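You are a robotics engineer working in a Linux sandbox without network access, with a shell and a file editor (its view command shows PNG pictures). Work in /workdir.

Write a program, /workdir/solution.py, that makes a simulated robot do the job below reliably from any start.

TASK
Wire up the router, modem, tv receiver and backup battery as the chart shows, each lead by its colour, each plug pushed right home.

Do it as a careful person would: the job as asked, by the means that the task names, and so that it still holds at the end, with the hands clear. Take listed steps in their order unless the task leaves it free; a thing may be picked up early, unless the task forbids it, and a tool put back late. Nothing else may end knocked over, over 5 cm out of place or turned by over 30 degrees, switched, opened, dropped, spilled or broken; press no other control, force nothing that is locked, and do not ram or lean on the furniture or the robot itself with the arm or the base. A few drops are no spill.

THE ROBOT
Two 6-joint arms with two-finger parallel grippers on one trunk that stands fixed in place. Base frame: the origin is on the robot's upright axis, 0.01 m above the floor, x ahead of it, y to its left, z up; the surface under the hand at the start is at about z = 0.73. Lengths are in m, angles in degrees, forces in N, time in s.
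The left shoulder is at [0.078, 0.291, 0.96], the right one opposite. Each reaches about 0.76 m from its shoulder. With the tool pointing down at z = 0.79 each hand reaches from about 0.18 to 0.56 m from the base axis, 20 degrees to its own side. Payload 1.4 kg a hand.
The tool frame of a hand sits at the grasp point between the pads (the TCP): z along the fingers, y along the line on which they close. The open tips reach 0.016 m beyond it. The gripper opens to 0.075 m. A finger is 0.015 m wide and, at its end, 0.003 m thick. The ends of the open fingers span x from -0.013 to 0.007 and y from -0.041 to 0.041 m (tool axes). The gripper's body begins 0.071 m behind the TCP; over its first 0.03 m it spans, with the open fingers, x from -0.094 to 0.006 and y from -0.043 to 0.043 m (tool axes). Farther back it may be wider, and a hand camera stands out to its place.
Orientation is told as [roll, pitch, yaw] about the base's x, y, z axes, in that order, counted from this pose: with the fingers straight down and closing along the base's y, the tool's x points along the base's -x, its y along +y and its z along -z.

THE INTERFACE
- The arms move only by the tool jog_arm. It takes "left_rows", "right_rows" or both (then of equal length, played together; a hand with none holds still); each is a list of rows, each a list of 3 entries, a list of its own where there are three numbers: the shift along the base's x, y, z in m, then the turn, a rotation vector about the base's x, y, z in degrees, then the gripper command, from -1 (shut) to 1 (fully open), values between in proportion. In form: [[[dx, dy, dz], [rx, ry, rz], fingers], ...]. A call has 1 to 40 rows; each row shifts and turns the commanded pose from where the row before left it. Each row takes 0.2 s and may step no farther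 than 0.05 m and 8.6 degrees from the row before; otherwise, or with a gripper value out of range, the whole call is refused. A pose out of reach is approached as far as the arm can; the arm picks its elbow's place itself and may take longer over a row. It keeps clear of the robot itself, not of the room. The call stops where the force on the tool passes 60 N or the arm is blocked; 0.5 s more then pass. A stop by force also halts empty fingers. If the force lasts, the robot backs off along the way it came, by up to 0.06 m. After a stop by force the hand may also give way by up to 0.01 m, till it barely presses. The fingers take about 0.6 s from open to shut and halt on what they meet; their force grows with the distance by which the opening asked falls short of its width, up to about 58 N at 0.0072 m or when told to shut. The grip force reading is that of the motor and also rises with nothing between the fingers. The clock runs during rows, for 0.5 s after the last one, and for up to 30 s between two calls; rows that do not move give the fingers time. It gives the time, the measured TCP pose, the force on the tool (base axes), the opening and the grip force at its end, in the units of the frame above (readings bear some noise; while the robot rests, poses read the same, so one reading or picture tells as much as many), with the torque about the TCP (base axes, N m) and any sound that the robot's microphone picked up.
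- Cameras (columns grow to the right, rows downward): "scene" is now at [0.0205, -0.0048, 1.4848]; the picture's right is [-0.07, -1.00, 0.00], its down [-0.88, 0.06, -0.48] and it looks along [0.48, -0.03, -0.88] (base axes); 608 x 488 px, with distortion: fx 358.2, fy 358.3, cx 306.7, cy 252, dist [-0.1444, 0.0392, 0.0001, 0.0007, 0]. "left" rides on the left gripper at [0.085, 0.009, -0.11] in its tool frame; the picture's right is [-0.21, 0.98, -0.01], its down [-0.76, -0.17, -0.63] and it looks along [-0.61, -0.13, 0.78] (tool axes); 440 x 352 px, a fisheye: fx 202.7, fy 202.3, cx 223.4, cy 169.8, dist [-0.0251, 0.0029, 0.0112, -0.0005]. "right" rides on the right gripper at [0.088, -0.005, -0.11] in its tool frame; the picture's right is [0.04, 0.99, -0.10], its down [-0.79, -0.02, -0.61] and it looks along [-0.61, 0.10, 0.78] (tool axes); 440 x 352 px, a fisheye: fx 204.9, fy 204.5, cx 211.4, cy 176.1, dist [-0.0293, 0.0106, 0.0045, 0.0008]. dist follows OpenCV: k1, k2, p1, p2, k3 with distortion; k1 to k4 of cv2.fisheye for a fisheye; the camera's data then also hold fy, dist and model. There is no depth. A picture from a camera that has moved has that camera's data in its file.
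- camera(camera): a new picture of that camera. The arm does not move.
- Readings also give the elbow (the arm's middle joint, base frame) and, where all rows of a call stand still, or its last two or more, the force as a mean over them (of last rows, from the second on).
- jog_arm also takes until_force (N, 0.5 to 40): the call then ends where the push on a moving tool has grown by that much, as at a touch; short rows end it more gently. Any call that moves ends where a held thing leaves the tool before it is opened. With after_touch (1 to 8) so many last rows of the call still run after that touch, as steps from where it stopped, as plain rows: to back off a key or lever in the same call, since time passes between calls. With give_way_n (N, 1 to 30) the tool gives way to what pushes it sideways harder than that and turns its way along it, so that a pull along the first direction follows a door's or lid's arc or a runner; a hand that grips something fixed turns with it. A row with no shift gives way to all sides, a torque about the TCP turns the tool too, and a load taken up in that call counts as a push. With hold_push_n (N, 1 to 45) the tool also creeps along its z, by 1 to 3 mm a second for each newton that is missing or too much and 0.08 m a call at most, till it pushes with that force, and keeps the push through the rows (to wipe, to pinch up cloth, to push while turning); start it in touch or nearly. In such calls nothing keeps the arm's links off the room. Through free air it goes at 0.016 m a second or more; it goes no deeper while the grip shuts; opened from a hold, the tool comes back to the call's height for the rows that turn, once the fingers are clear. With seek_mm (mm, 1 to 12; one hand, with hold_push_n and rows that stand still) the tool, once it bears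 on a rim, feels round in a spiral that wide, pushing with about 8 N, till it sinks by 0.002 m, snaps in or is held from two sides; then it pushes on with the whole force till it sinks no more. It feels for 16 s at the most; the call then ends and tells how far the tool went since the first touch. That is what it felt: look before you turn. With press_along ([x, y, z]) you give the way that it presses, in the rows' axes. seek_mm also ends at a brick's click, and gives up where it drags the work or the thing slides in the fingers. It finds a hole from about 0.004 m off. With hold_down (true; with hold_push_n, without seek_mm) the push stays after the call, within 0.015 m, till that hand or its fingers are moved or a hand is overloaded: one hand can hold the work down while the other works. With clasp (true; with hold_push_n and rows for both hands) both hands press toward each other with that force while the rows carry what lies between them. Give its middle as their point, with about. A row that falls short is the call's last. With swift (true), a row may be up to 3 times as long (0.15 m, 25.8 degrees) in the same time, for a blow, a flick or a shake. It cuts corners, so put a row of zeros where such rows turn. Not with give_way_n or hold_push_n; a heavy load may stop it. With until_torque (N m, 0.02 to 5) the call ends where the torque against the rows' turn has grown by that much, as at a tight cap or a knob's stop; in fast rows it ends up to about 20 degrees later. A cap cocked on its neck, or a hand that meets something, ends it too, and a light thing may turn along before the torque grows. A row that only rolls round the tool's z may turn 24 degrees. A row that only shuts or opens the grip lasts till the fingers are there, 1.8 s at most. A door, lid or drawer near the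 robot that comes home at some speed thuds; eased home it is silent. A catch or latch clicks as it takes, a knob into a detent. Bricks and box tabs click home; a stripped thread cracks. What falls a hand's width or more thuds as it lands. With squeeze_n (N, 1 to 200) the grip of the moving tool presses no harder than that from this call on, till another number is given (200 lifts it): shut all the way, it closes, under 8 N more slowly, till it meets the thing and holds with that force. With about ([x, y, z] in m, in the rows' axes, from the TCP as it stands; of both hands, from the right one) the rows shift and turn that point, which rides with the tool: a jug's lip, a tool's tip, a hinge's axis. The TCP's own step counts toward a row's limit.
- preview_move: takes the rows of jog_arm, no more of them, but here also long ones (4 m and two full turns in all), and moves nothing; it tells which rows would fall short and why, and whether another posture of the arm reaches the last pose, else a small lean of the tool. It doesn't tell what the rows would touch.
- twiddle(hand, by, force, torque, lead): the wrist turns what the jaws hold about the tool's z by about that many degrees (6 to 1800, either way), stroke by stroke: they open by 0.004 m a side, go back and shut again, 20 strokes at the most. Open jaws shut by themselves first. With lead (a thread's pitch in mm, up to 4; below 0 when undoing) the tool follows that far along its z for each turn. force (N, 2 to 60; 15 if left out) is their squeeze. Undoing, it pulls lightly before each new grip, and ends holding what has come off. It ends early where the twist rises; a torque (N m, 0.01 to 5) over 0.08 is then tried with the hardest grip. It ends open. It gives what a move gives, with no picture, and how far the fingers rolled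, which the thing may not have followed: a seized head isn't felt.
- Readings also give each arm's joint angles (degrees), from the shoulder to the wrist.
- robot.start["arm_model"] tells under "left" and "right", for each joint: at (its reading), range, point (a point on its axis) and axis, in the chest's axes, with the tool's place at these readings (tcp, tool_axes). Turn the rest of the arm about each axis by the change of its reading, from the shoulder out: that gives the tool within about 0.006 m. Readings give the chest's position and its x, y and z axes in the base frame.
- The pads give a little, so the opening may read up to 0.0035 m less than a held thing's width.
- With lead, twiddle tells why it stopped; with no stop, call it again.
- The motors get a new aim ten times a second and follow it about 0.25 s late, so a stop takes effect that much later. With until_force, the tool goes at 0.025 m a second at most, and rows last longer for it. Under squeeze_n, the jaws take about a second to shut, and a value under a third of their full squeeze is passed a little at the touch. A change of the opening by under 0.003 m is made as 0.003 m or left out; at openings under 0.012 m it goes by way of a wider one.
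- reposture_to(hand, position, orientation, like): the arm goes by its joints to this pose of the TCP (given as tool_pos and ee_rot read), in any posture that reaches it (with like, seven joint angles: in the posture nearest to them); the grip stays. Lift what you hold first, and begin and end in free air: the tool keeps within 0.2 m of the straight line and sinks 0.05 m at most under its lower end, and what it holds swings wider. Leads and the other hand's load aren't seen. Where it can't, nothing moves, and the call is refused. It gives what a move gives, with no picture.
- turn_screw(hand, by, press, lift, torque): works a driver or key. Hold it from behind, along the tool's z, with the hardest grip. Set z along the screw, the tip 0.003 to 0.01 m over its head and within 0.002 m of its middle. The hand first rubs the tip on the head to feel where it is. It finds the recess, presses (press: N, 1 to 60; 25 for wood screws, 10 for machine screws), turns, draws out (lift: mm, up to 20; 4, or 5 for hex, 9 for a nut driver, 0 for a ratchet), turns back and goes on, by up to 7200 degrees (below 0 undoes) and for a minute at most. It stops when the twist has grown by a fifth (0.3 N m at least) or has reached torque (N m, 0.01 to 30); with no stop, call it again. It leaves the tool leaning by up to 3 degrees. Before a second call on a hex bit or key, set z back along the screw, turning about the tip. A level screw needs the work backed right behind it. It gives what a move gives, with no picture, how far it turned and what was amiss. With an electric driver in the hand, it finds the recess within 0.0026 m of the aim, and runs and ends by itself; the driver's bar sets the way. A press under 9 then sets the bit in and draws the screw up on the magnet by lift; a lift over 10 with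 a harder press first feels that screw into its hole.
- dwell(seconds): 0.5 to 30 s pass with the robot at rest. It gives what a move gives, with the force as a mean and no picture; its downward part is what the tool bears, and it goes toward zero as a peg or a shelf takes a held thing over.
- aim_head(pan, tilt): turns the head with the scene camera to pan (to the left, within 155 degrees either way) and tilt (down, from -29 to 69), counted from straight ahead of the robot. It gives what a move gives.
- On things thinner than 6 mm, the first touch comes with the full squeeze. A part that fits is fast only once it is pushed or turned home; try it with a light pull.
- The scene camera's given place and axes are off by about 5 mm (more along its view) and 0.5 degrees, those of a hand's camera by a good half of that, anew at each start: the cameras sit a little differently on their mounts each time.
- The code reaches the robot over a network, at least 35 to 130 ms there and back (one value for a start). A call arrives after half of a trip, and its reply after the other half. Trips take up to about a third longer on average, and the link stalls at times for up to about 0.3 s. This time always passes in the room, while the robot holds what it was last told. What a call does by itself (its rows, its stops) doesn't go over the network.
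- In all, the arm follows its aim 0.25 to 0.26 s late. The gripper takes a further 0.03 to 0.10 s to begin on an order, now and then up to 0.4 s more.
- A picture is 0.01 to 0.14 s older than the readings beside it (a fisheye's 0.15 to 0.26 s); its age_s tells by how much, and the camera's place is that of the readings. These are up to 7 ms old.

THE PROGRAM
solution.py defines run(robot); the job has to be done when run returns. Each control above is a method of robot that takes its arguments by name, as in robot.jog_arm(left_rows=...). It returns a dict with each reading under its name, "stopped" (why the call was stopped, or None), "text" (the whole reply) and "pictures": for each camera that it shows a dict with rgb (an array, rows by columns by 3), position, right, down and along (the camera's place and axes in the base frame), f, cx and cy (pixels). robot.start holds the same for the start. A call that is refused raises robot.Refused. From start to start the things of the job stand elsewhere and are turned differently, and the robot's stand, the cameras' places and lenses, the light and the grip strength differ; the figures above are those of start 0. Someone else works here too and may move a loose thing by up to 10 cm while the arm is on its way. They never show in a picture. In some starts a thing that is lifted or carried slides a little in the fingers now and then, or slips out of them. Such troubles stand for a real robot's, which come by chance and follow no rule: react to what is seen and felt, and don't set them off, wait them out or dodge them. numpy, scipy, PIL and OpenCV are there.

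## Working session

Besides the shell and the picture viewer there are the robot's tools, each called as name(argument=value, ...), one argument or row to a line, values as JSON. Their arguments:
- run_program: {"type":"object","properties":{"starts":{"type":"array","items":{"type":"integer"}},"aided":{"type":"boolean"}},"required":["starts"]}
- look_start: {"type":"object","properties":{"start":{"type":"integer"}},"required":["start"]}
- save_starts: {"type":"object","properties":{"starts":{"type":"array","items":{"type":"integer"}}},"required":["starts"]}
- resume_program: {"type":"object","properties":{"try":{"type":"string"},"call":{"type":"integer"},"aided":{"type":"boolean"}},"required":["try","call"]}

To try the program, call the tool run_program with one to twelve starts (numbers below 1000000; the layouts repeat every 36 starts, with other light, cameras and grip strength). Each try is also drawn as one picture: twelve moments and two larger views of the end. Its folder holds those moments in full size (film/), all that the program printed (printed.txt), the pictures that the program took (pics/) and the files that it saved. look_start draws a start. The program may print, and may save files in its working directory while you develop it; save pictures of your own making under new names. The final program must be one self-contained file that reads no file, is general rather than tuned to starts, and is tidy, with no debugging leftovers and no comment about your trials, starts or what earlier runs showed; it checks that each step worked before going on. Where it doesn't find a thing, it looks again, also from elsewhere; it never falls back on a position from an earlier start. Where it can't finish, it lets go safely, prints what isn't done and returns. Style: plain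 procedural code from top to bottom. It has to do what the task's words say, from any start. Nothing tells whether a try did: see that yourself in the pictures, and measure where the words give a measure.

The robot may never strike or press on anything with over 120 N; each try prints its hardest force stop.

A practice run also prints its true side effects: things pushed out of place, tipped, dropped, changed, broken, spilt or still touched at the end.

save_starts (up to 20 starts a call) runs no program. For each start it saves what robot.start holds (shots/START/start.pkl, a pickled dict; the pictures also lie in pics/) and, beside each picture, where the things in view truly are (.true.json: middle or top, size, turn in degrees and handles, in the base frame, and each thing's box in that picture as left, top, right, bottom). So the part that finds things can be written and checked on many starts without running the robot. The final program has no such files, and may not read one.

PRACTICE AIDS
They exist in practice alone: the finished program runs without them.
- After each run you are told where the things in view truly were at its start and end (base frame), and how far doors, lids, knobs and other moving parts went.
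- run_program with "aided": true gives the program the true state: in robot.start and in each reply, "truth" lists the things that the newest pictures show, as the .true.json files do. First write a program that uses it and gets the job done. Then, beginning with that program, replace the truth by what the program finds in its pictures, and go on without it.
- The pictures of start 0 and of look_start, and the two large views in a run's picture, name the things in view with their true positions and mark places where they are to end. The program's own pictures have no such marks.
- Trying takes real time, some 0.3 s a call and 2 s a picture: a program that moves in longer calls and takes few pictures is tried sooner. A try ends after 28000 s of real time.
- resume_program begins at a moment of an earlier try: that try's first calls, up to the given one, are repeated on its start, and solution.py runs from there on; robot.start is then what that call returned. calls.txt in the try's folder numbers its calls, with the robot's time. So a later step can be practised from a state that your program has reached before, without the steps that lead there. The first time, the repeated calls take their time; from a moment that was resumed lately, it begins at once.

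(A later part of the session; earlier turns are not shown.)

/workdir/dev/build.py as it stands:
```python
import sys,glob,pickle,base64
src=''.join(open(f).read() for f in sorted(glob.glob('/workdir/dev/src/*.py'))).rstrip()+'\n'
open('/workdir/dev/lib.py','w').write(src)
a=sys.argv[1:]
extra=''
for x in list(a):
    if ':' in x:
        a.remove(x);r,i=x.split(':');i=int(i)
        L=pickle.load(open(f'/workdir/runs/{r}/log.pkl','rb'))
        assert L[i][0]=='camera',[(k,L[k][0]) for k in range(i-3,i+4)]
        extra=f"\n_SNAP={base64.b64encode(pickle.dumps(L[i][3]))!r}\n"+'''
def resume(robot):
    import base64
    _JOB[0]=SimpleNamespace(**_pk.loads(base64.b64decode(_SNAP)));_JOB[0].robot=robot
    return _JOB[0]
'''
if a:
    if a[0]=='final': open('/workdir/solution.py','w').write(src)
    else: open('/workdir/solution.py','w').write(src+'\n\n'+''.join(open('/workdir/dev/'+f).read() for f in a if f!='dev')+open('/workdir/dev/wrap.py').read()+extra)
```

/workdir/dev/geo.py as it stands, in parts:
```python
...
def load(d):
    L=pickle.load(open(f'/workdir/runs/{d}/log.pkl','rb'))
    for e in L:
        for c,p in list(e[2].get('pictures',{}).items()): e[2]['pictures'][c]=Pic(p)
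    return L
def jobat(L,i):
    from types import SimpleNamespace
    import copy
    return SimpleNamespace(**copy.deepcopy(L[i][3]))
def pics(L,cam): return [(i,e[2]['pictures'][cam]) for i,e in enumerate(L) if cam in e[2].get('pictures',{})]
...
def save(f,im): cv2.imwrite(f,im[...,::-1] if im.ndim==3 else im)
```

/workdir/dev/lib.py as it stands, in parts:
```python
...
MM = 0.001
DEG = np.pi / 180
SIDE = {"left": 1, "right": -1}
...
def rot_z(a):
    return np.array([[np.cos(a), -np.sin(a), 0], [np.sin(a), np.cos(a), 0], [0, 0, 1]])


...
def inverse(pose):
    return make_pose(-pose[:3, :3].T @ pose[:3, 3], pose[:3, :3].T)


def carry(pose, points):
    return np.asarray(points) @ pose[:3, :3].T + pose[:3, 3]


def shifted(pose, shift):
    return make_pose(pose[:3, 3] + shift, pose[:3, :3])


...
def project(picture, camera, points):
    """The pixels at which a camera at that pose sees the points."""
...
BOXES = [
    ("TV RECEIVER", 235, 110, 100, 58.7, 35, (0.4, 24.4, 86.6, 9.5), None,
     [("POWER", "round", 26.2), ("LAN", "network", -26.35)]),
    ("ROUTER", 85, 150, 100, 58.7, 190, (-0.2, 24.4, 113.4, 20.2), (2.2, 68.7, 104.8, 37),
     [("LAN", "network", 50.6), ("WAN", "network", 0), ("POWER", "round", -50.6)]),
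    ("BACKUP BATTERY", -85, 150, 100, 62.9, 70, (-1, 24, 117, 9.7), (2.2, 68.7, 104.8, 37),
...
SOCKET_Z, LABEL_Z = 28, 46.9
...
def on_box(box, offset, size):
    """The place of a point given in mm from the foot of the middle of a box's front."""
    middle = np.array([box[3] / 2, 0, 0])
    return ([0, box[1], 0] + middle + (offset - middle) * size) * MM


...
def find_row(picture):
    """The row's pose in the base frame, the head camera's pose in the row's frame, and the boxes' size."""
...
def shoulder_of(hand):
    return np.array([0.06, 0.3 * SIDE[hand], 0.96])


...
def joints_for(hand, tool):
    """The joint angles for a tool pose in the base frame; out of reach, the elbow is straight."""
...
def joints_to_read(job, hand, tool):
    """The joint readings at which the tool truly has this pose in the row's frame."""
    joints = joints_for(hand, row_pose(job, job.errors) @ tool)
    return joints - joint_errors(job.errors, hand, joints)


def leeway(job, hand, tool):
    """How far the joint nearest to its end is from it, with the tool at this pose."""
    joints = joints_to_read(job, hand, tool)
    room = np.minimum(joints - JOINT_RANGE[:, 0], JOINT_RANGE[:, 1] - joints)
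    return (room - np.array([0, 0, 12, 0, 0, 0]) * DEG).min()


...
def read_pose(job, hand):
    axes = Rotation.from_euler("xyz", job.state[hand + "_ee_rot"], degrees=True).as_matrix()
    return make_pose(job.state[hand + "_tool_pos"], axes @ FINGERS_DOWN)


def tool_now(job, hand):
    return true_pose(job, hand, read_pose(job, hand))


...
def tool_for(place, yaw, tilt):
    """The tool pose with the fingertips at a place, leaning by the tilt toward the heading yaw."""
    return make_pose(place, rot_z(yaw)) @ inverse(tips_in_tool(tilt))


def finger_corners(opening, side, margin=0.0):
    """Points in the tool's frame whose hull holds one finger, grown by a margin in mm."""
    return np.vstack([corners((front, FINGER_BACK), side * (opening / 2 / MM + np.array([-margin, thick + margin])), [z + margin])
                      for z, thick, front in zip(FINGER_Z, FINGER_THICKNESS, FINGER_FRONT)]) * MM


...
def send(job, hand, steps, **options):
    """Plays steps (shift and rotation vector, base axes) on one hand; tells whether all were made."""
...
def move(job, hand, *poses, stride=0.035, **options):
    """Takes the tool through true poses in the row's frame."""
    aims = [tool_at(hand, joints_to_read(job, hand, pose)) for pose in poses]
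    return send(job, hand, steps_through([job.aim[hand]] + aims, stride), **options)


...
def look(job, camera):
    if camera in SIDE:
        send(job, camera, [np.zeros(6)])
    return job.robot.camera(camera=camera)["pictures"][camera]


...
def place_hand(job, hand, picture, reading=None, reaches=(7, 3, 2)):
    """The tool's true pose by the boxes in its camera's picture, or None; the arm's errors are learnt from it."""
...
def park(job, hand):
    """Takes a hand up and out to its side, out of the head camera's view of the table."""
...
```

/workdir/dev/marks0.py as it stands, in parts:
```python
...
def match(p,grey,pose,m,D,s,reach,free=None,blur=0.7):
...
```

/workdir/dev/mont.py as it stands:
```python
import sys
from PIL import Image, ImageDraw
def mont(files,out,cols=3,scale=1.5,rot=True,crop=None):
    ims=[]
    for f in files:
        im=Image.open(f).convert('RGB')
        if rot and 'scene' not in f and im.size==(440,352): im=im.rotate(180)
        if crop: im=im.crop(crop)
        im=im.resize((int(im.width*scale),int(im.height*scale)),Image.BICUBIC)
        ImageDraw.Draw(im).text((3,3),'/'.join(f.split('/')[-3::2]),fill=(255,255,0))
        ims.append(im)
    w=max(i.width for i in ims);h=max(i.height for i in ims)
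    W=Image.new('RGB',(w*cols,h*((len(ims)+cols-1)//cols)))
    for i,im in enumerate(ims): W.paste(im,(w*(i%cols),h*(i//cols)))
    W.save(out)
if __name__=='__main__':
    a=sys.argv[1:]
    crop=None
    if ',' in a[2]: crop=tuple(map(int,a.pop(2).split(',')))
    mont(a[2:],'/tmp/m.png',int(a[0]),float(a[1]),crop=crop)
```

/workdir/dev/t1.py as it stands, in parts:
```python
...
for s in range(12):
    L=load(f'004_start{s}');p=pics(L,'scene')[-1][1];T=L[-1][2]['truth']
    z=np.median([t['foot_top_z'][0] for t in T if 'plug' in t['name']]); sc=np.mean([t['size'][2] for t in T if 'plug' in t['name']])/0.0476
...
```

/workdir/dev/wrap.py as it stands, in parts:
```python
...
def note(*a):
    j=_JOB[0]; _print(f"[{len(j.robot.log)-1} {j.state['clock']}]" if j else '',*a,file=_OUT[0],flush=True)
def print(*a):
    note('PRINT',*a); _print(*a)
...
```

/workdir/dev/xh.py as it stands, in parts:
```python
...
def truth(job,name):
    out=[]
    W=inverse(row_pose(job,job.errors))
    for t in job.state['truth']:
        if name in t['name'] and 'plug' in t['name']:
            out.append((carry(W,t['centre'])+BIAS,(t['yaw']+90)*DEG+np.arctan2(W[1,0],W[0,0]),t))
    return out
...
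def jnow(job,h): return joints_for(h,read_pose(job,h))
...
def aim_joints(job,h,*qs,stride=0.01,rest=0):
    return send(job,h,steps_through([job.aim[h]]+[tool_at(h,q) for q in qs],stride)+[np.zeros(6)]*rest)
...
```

View /tmp/m.png

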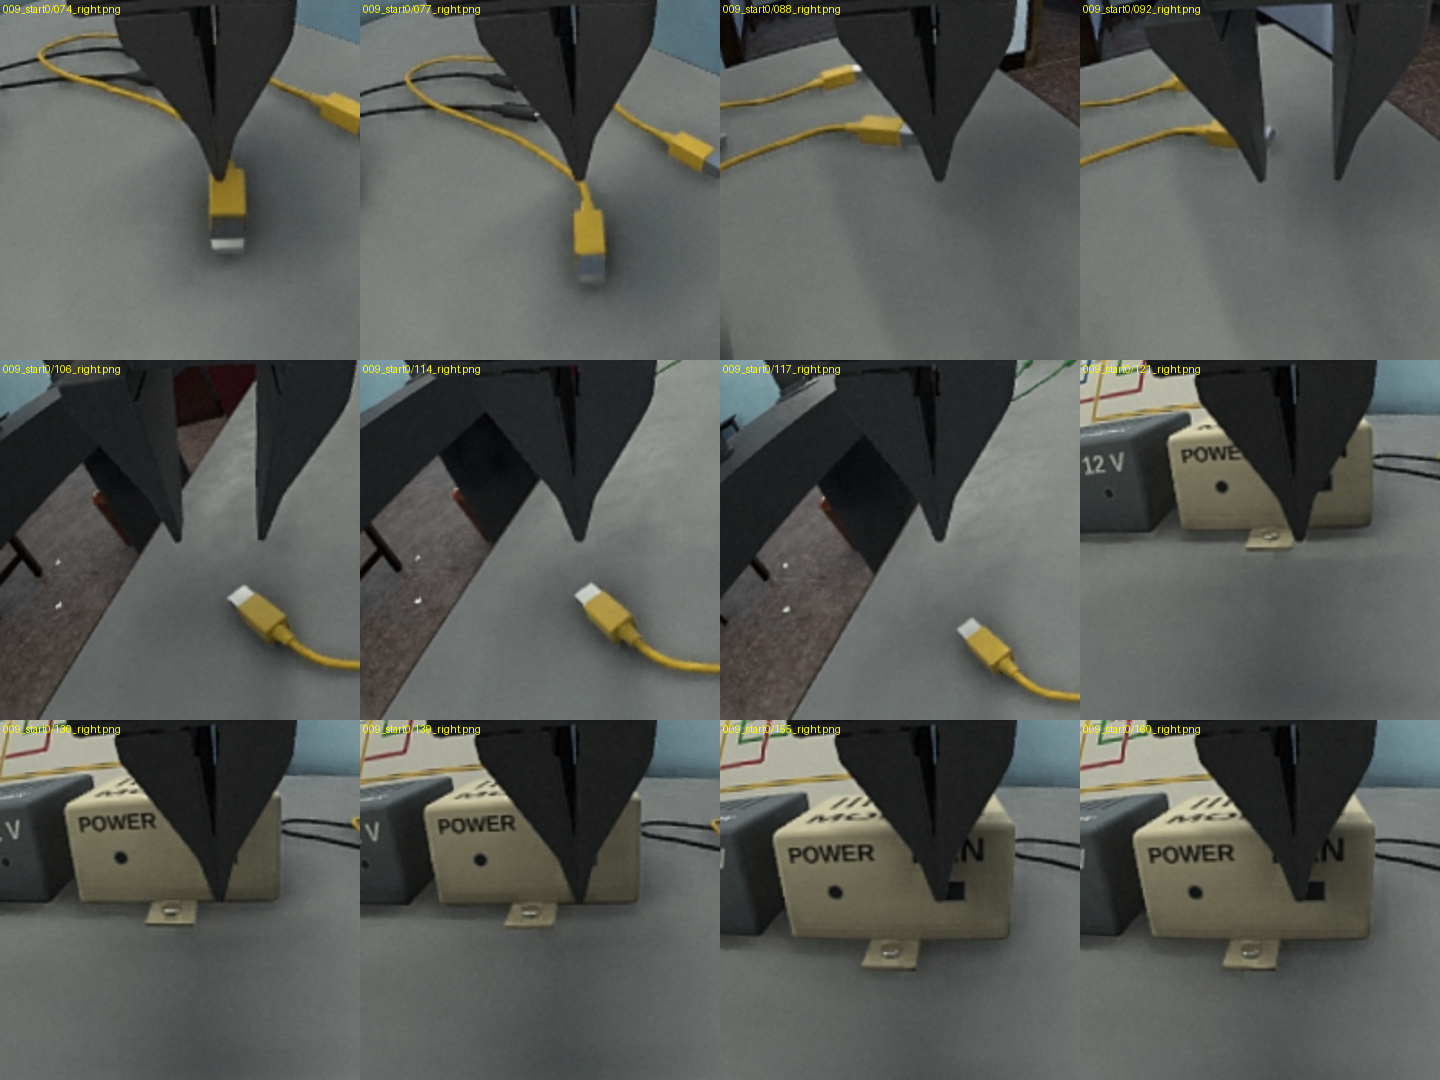

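```bash
cd /workdir/dev; ls ../runs/009_start0/pics/*right.png | tail -14 | head -3;  python3 mont.py 2 3 120,90,320,290 $(ls ../runs/009_start0/pics/*right.png | tail -13 | head -2); python3 - <<'E'
from lib import *
from geo import load
np.set_printoptions(precision=2,suppress=True,linewidth=200)
L=load('009_start0');h='right'
for i,e in enumerate(L[:23]):
    if e[0]!='jog_arm': continue
    s=e[2]; aim=L[i+1][3]['aim'][h]
    job=SimpleNamespace(state=s)
    q=joints_for(h,read_pose(job,h)); qa=joints_for(h,aim)
    print(i,q/DEG,(qa-q)/DEG,s['right_tool_pos'],s['right_ft_force'],s['right_ft_torque'])
E
```

```text
../runs/009_start0/pics/066_right.png
../runs/009_start0/pics/074_right.png
../runs/009_start0/pics/077_right.png
2 [-80.18   5.8    4.82  -9.82  -0.4   -0.02] [ 0.18 -0.8   0.18 -0.18  0.4   0.02] [0.1017, -0.5477, 0.9968] [0.8, -1.5, -1.6] [-0.04, 0.06, -0.03]
3 [-19.62  16.34  35.72 -67.2   -5.07 -25.8 ] [-0.16  0.7  -0.02 -0.01 -0.55 -0.15] [0.3601, -0.4023, 0.8137] [-0.2, -1.6, 3.0] [0.14, 0.03, 0.05]
4 [-19.52  22.86  38.29 -76.28  -5.12 -25.99] [-0.25  0.66  0.22 -0.23 -0.5   0.03] [0.3613, -0.4022, 0.7743] [1.4, -1.7, 1.8] [0.11, 0.09, 0.03]
5 [-19.94  24.89  39.56 -79.14  -5.32 -25.93] [-0.18  1.41  0.16 -0.71 -0.95 -0.04] [0.3563, -0.4035, 0.7608] [-1.2, 2.0, 5.1] [0.02, 0.09, -0.01]
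6 [-19.6   25.25  39.08 -78.71  -5.48 -25.91] [ 0.05  1.77 -0.47 -1.51 -0.84 -0.05] [0.3573, -0.4024, 0.7603] [-5.1, 0.5, 7.0] [0.07, 0.1, 0.03]
7 [-19.85  25.4   38.92 -78.55  -5.09 -25.59] [-0.17  1.85 -0.42 -2.08  0.31  0.27] [0.3571, -0.4028, 0.76] [-5.1, 2.8, 8.2] [0.0, 0.23, -0.09]
8 [-19.69  25.44  38.92 -78.59  -5.33 -25.65] [-0.04  1.76  0.32 -2.16 -1.13 -0.66] [0.3572, -0.4026, 0.7598] [-0.1, 0.2, 9.8] [0.01, 0.23, 0.0]
9 [-19.83  25.4   38.99 -78.63  -5.55 -25.99] [-0.12  1.82  0.37 -2.08 -1.16 -0.58] [0.3567, -0.4037, 0.7598] [-1.5, 2.4, 10.9] [0.06, 0.25, 0.08]
10 [-19.64  25.58  38.69 -78.32  -5.48 -26.1 ] [-0.2   1.75 -0.3  -2.06 -0.88 -0.3 ] [0.3575, -0.4026, 0.7597] [-4.5, 1.8, 8.9] [0.06, 0.17, 0.04]
11 [-19.64  25.58  38.69 -78.32  -5.48 -26.1 ] [-0.2   1.75 -0.3  -2.06 -0.88 -0.3 ] [0.3575, -0.4026, 0.7597] [-4.7, 0.5, 7.6] [0.08, 0.21, 0.02]
13 [-19.73  25.46  38.71 -78.23  -5.48 -26.11] [-0.04  0.58  0.69 -0.32 -0.2   0.17] [0.3572, -0.403, 0.7602] [2.6, -0.7, 3.4] [-0.05, 0.14, -0.05]
14 [-19.79  25.34  38.89 -78.33  -5.38 -26.04] [ 0.02  1.03  0.75  0.14 -0.34  0.12] [0.3567, -0.4029, 0.7603] [1.3, -0.6, 4.3] [0.01, 0.14, -0.01]
15 [-19.77  25.34  39.01 -78.5   -5.49 -25.96] [ 0.    1.44  0.88  0.57 -0.27  0.05] [0.3564, -0.4031, 0.76] [2.0, 0.4, 6.9] [0.0, 0.16, 0.0]
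16 [-19.72  25.25  39.01 -78.54  -5.46 -25.99] [-0.05  0.51  0.26  0.26 -0.08  0.05] [0.357, -0.4029, 0.7605] [1.6, 0.2, 4.2] [-0.07, 0.1, -0.05]
17 [-19.81  25.23  38.97 -78.32  -6.02 -25.93] [ 0.03  0.53  0.29  0.04  0.48 -0.02] [0.3557, -0.4047, 0.7606] [0.6, 0.1, 2.9] [-0.02, 0.05, -0.04]
18 [-19.81  25.23  38.97 -78.32  -6.02 -25.93] [ 0.03  0.53  0.29  0.04  0.48 -0.02] [0.3557, -0.4047, 0.7606] [0.3, -0.4, 1.9] [-0.04, 0.04, -0.01]
20 [-19.83  19.29  37.28 -69.76  -6.09 -25.91] [ 0.03 -0.84 -0.78  0.7   0.07 -0.02] [0.351, -0.4034, 0.7937] [4.9, -0.7, -2.8] [-0.06, 0.06, -0.06]
21 [-19.84  19.31  37.32 -69.81  -6.09 -25.9 ] [ 0.03 -0.85 -0.82  0.75  0.07 -0.02] [0.3509, -0.4034, 0.7935] [1.7, -0.2, -2.3] [0.01, -0.02, -0.03]
```

View /tmp/m.png

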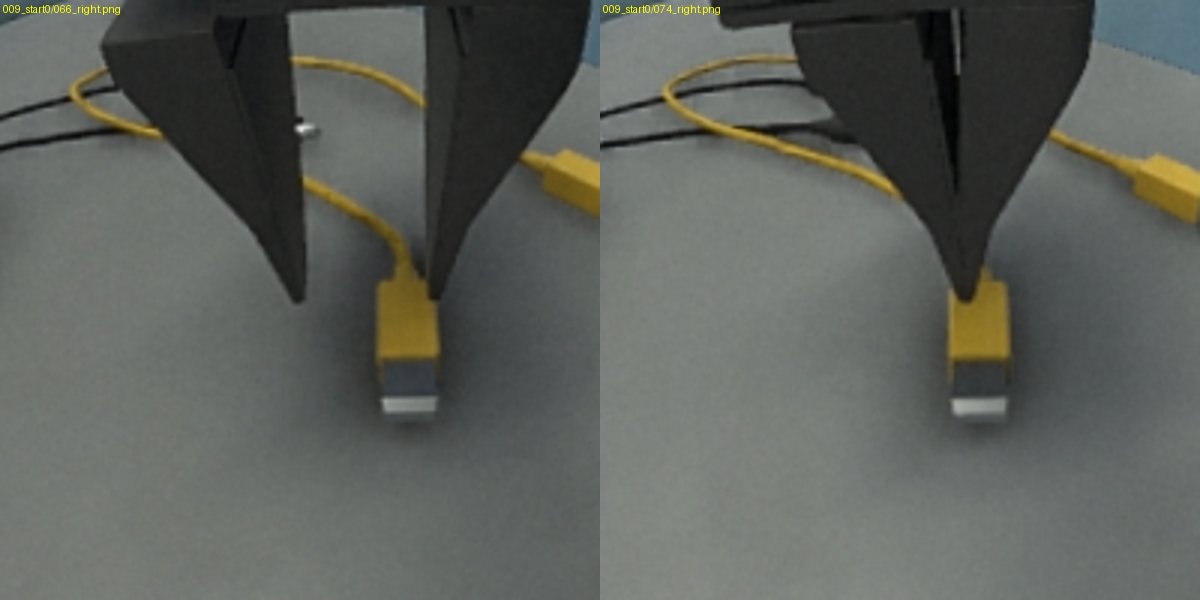

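```bash
cd /workdir/dev; cat > x4.py <<'E'
def run(robot):
    job=resume(robot)
    look(job,'scene');send(job,'left',[np.zeros(6)])
    P=truth(job,'')
    for h in SIDE:
        job.opening[h]=0.06
        for p,yaw,t in P:
            if (p[1]>0)!=(h=='left'): continue
            az=np.arctan2(p[1]-0.3*SIDE[h],p[0]+0.42)
            if abs(p[1])<0.33: az=-60*DEG*SIDE[h]
            d=np.array([np.cos(az),np.sin(az),0])
            goal=tool_for(p*[1,1,0]+0.06*d+[0,0,0.025],az,10*DEG)
            if leeway(job,h,goal)<2*DEG: continue
            aim_joints(job,h,*np.linspace(jnow(job,h),joints_to_read(job,h,shifted(goal,[0,0,.06])),5)[1:],stride=0.04)
            move(job,h,goal);pic=look(job,h);note(t['name'],p,yaw/DEG)
            move(job,h,shifted(goal,[0,0,.06]))
        park(job,h)
E
python3 build.py xh.py x4.py 007_start0:42
```

```text
(no output)
```

resume_program(
  try="007_start0",
  call=42,
  aided=true,
)

```text
start 0: the program ran to its end; ended at 113 s after 49 calls; force stops 0; side effects: none; picture: runs/010_start0/film.png
truly, at the start (base frame, m): blue lead middle [0.55, 0.386, 0.733]; blue network plug middle [0.45, 0.409, 0.736], turned 61.0 degrees; blue network plug middle [0.451, 0.438, 0.736], turned 70.0 degrees; red lead middle [0.471, 0.291, 0.732]; red round plug middle [0.323, 0.261, 0.736], turned 41.0 degrees; red flat plug middle [0.329, 0.346, 0.735], turned 81.0 degrees; green lead middle [0.313, 0.064, 0.733]; green round plug middle [0.321, 0.185, 0.736], turned -17.0 degrees; green round plug middle [0.402, 0.135, 0.736], turned -33.0 degrees; black lead middle [0.572, -0.394, 0.733]; black round plug middle [0.515, -0.462, 0.736], turned 103.0 degrees; black round plug middle [0.465, -0.444,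 0.736], turned 119.0 degrees; yellow lead middle [0.501, -0.453, 0.735]; yellow network plug middle [0.349, -0.493, 0.736], turned 90.0 degrees; yellow network plug middle [0.345, -0.401, 0.736], turned 46.0 degrees
truly, at the end (base frame, m): blue lead middle [0.55, 0.386, 0.733]; blue network plug middle [0.45, 0.409, 0.736], turned 61.0 degrees; blue network plug middle [0.451, 0.438, 0.736], turned 70.0 degrees; red lead middle [0.471, 0.291, 0.732]; red round plug middle [0.323, 0.261, 0.736], turned 41.0 degrees; red flat plug middle [0.329, 0.346, 0.735], turned 81.0 degrees; green lead middle [0.313, 0.064, 0.733]; green round plug middle [0.321, 0.185, 0.736], turned -17.0 degrees; green round plug middle [0.402, 0.135, 0.736], turned -33.0 degrees; black lead middle [0.572, -0.394, 0.733]; black round plug middle [0.515, -0.462, 0.736], turned 103.0 degrees; black round plug middle [0.465, -0.444, 0.736], turned 119.0 degrees; yellow lead middle [0.501, -0.453, 0.735]; yellow network plug middle [0.349, -0.493, 0.736], turned 90.0 degrees; yellow network plug middle [0.345, -0.401, 0.736], turned 46.0 degrees
```

```bash
cd /workdir/dev; cat ../runs/010_start0/out.txt | cut -c1-250; cat > d1.py <<'E'
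from lib import *
from geo import *
import re
L=load('010_start0');ims=[]
for l in open('../runs/010_start0/out.txt'):
    m=re.match(r'\[(\d+) .*?\] (.*) \[(.*)\] (.*)',l);i=int(m[1]);p=np.array(m[3].split(),float);yaw=float(m[4])*DEG
    job=jobat(L,i);h,pic=list(L[i][2]['pictures'].items())[0]
    cam=tool_now(job,h)@job.mount[h]
    p[2]=0.010 if 'flat' in m[2] else 0.012 if 'net' in m[2] else 0.006
    g=np.stack(np.meshgrid(np.arange(-45,45,.125),np.arange(20,-20,-.125),[0]),-1)[:,:,0]*MM@rot_z(yaw).T+p
    uv=np.float32(project(pic,cam,g));im=cv2.remap(pic['rgb'],uv[...,0],uv[...,1],cv2.INTER_CUBIC)
    im[:6,::40]=255;im[::40,:6]=255
    ims.append(im)
ims+=[ims[0]*0]*(len(ims)%2)
save('/tmp/m.png',np.vstack([np.hstack(ims[i:i+2]) for i in range(0,len(ims),2)]))
E
python3 d1.py
```

```text
[6 60.5] blue network plug [-0.0498  0.4257  0.0045] 154.05189473700278
[11 65.0] blue network plug [-0.0503  0.4547  0.0045] 163.05189473700278
[16 71.1] red round plug [-0.1687  0.2711  0.0045] 134.05189473700278
[21 77.2] red flat plug [-0.1673  0.3563  0.0035] 174.05189473700278
[26 83.4] green round plug [-0.1667  0.1951  0.0045] 76.05189473700278
[31 87.9] green round plug [-0.0831  0.1495  0.0045] 60.05189473700278
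[37 99.6] black round plug [ 0.0106 -0.4253  0.0045] 212.05189473700278
[42 104.1] yellow network plug [-0.1026 -0.4804  0.0045] 183.05189473700278
[47 108.7] yellow network plug [-0.1115 -0.3888  0.0045] 139.05189473700278
```

View /tmp/m.png

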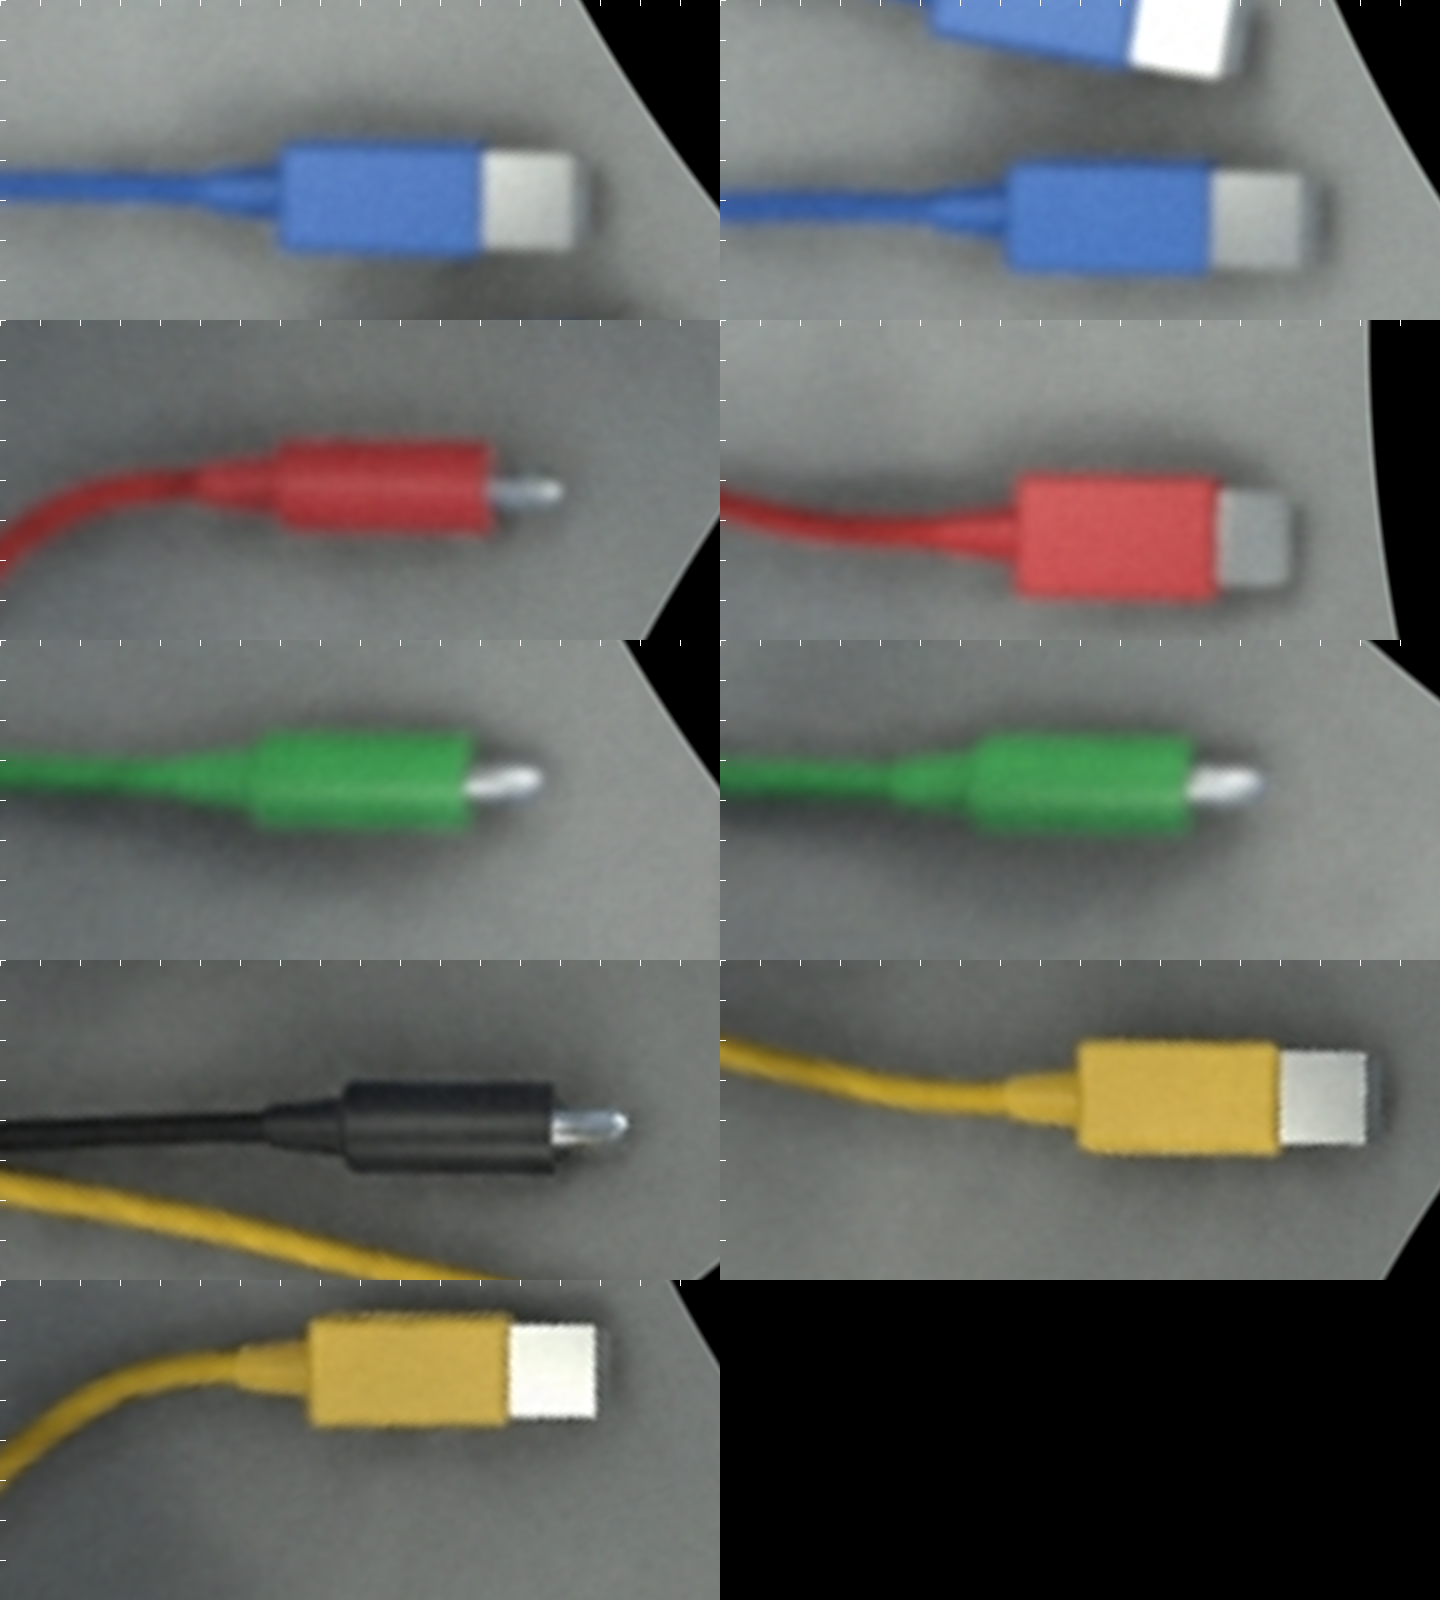

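```bash
cd /workdir/dev; cat > ov.py <<'E'
from lib import *
from geo import *
def ring(x,w,h,rnd):
    if rnd:
        a=np.arange(16)*np.pi/8;return np.c_[a*0+x,w/2*np.cos(a),h/2*np.sin(a)]
    return np.array([[x,w/2,h/2],[x,-w/2,h/2],[x,-w/2,-h/2],[x,w/2,-h/2]])
class View:
    def __init__(s,pic,c,r=45,k=8,gain=1):
        s.pic=pic;s.k=k;s.o=np.round(c).astype(int)-r
        s.im=cv2.warpAffine(pic['rgb'],np.array([[k,0,-s.o[0]*k],[0,k,-s.o[1]*k]],float),(2*r*k,2*r*k),flags=cv2.INTER_CUBIC)
        s.im=np.uint8(255*(s.im/255)**(1/gain))
    def line(s,cam,P,col,closed=False):
        u=(project(s.pic,cam,P)-s.o)*s.k;cv2.polylines(s.im,[np.int32(u*16)],closed,col,1,cv2.LINE_AA,4)
    def fingers(s,mount,w):
        for sd in (1,-1):
            c=finger_corners(w,sd).reshape(-1,4,3)
            for j in range(4): s.line(mount,c[:,j],(255,0,255))
    def out(s): return s.im[::-1,::-1]
E
cat > d2.py <<'E'
from ov import *
L=load('008_start0');ims=[]
for i,pic in pics(L,'left')[-3:]:
    job=jobat(L,i);h='left'
    T=place_hand(job,h,pic);cam=T@job.mount[h]
    S=on_box(BOXES[1],[0,-50.6,SOCKET_Z],job.size)
    v=View(pic,project(pic,cam,S+[-.015,0,0]),35,8,1.3)
    for x,w in((0,12),(-26,12),(-36,5.2)): v.line(cam,S+ring(x,w,w,1)*MM,(255,255,0),True)
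    v.fingers(job.mount[h],job.state['left_grip_width'])
    for b in BOXES: v.line(cam,on_box(b,np.linspace([0,-b[2]/2,0],[0,b[2]/2,0],20),job.size),(255,0,0))
    ims.append(v.out())
save('/tmp/m.png',np.hstack(ims))
E
python3 d2.py
```

```text
(no output)
```

View /tmp/m.png

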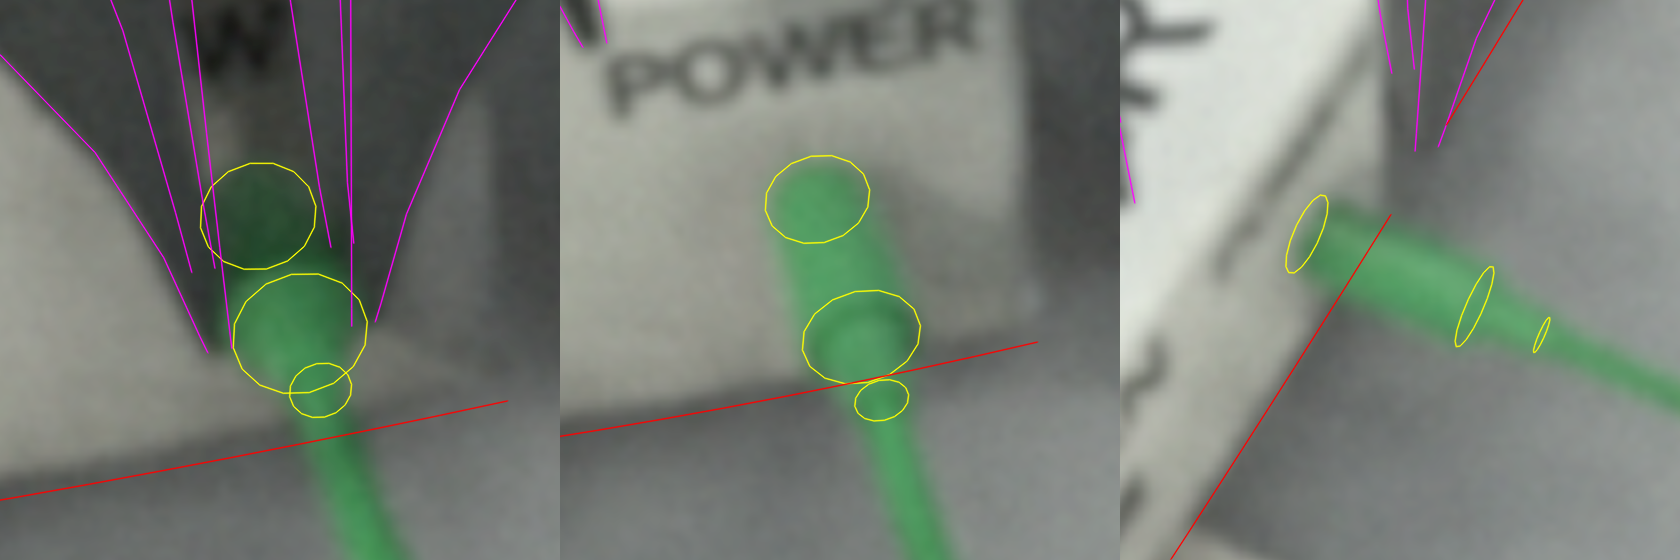

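```bash
cd /workdir/dev; cat > d3.py <<'E'
from lib import *
from geo import *
ims=[];S=[]
for s in range(12):
    L=load(f'004_start{s}');ps=pics(L,'scene');i,pic=ps[1] if len(ps)>1 else ps[0]
    row,head,size=find_row(pic)
    g=np.stack(np.meshgrid(np.arange(.35,-.35,-.003),np.arange(.78,-.78,-.003),[0],indexing='ij'),-1)[:,:,0]
    uv=np.float32(project(pic,head,g));im=cv2.remap(pic['rgb'],uv[...,0],uv[...,1],cv2.INTER_CUBIC)
    for h in SIDE:
        p=carry(inverse(row),shoulder_of(h));cv2.circle(im,(int((.78-p[1])/.003),int((.35-p[0])/.003)),int(.5/.003),(255,255,255))
    im[:5,::20]=255;im[17::20,:5]=255
    cv2.putText(im,str(s),(5,25),0,.7,(255,255,0),2);ims.append(im)
save('/tmp/m.png',np.vstack([np.hstack(ims[i:i+3]) for i in range(0,len(ims),3)]))
E
python3 d3.py
```

```text
(no output)
```

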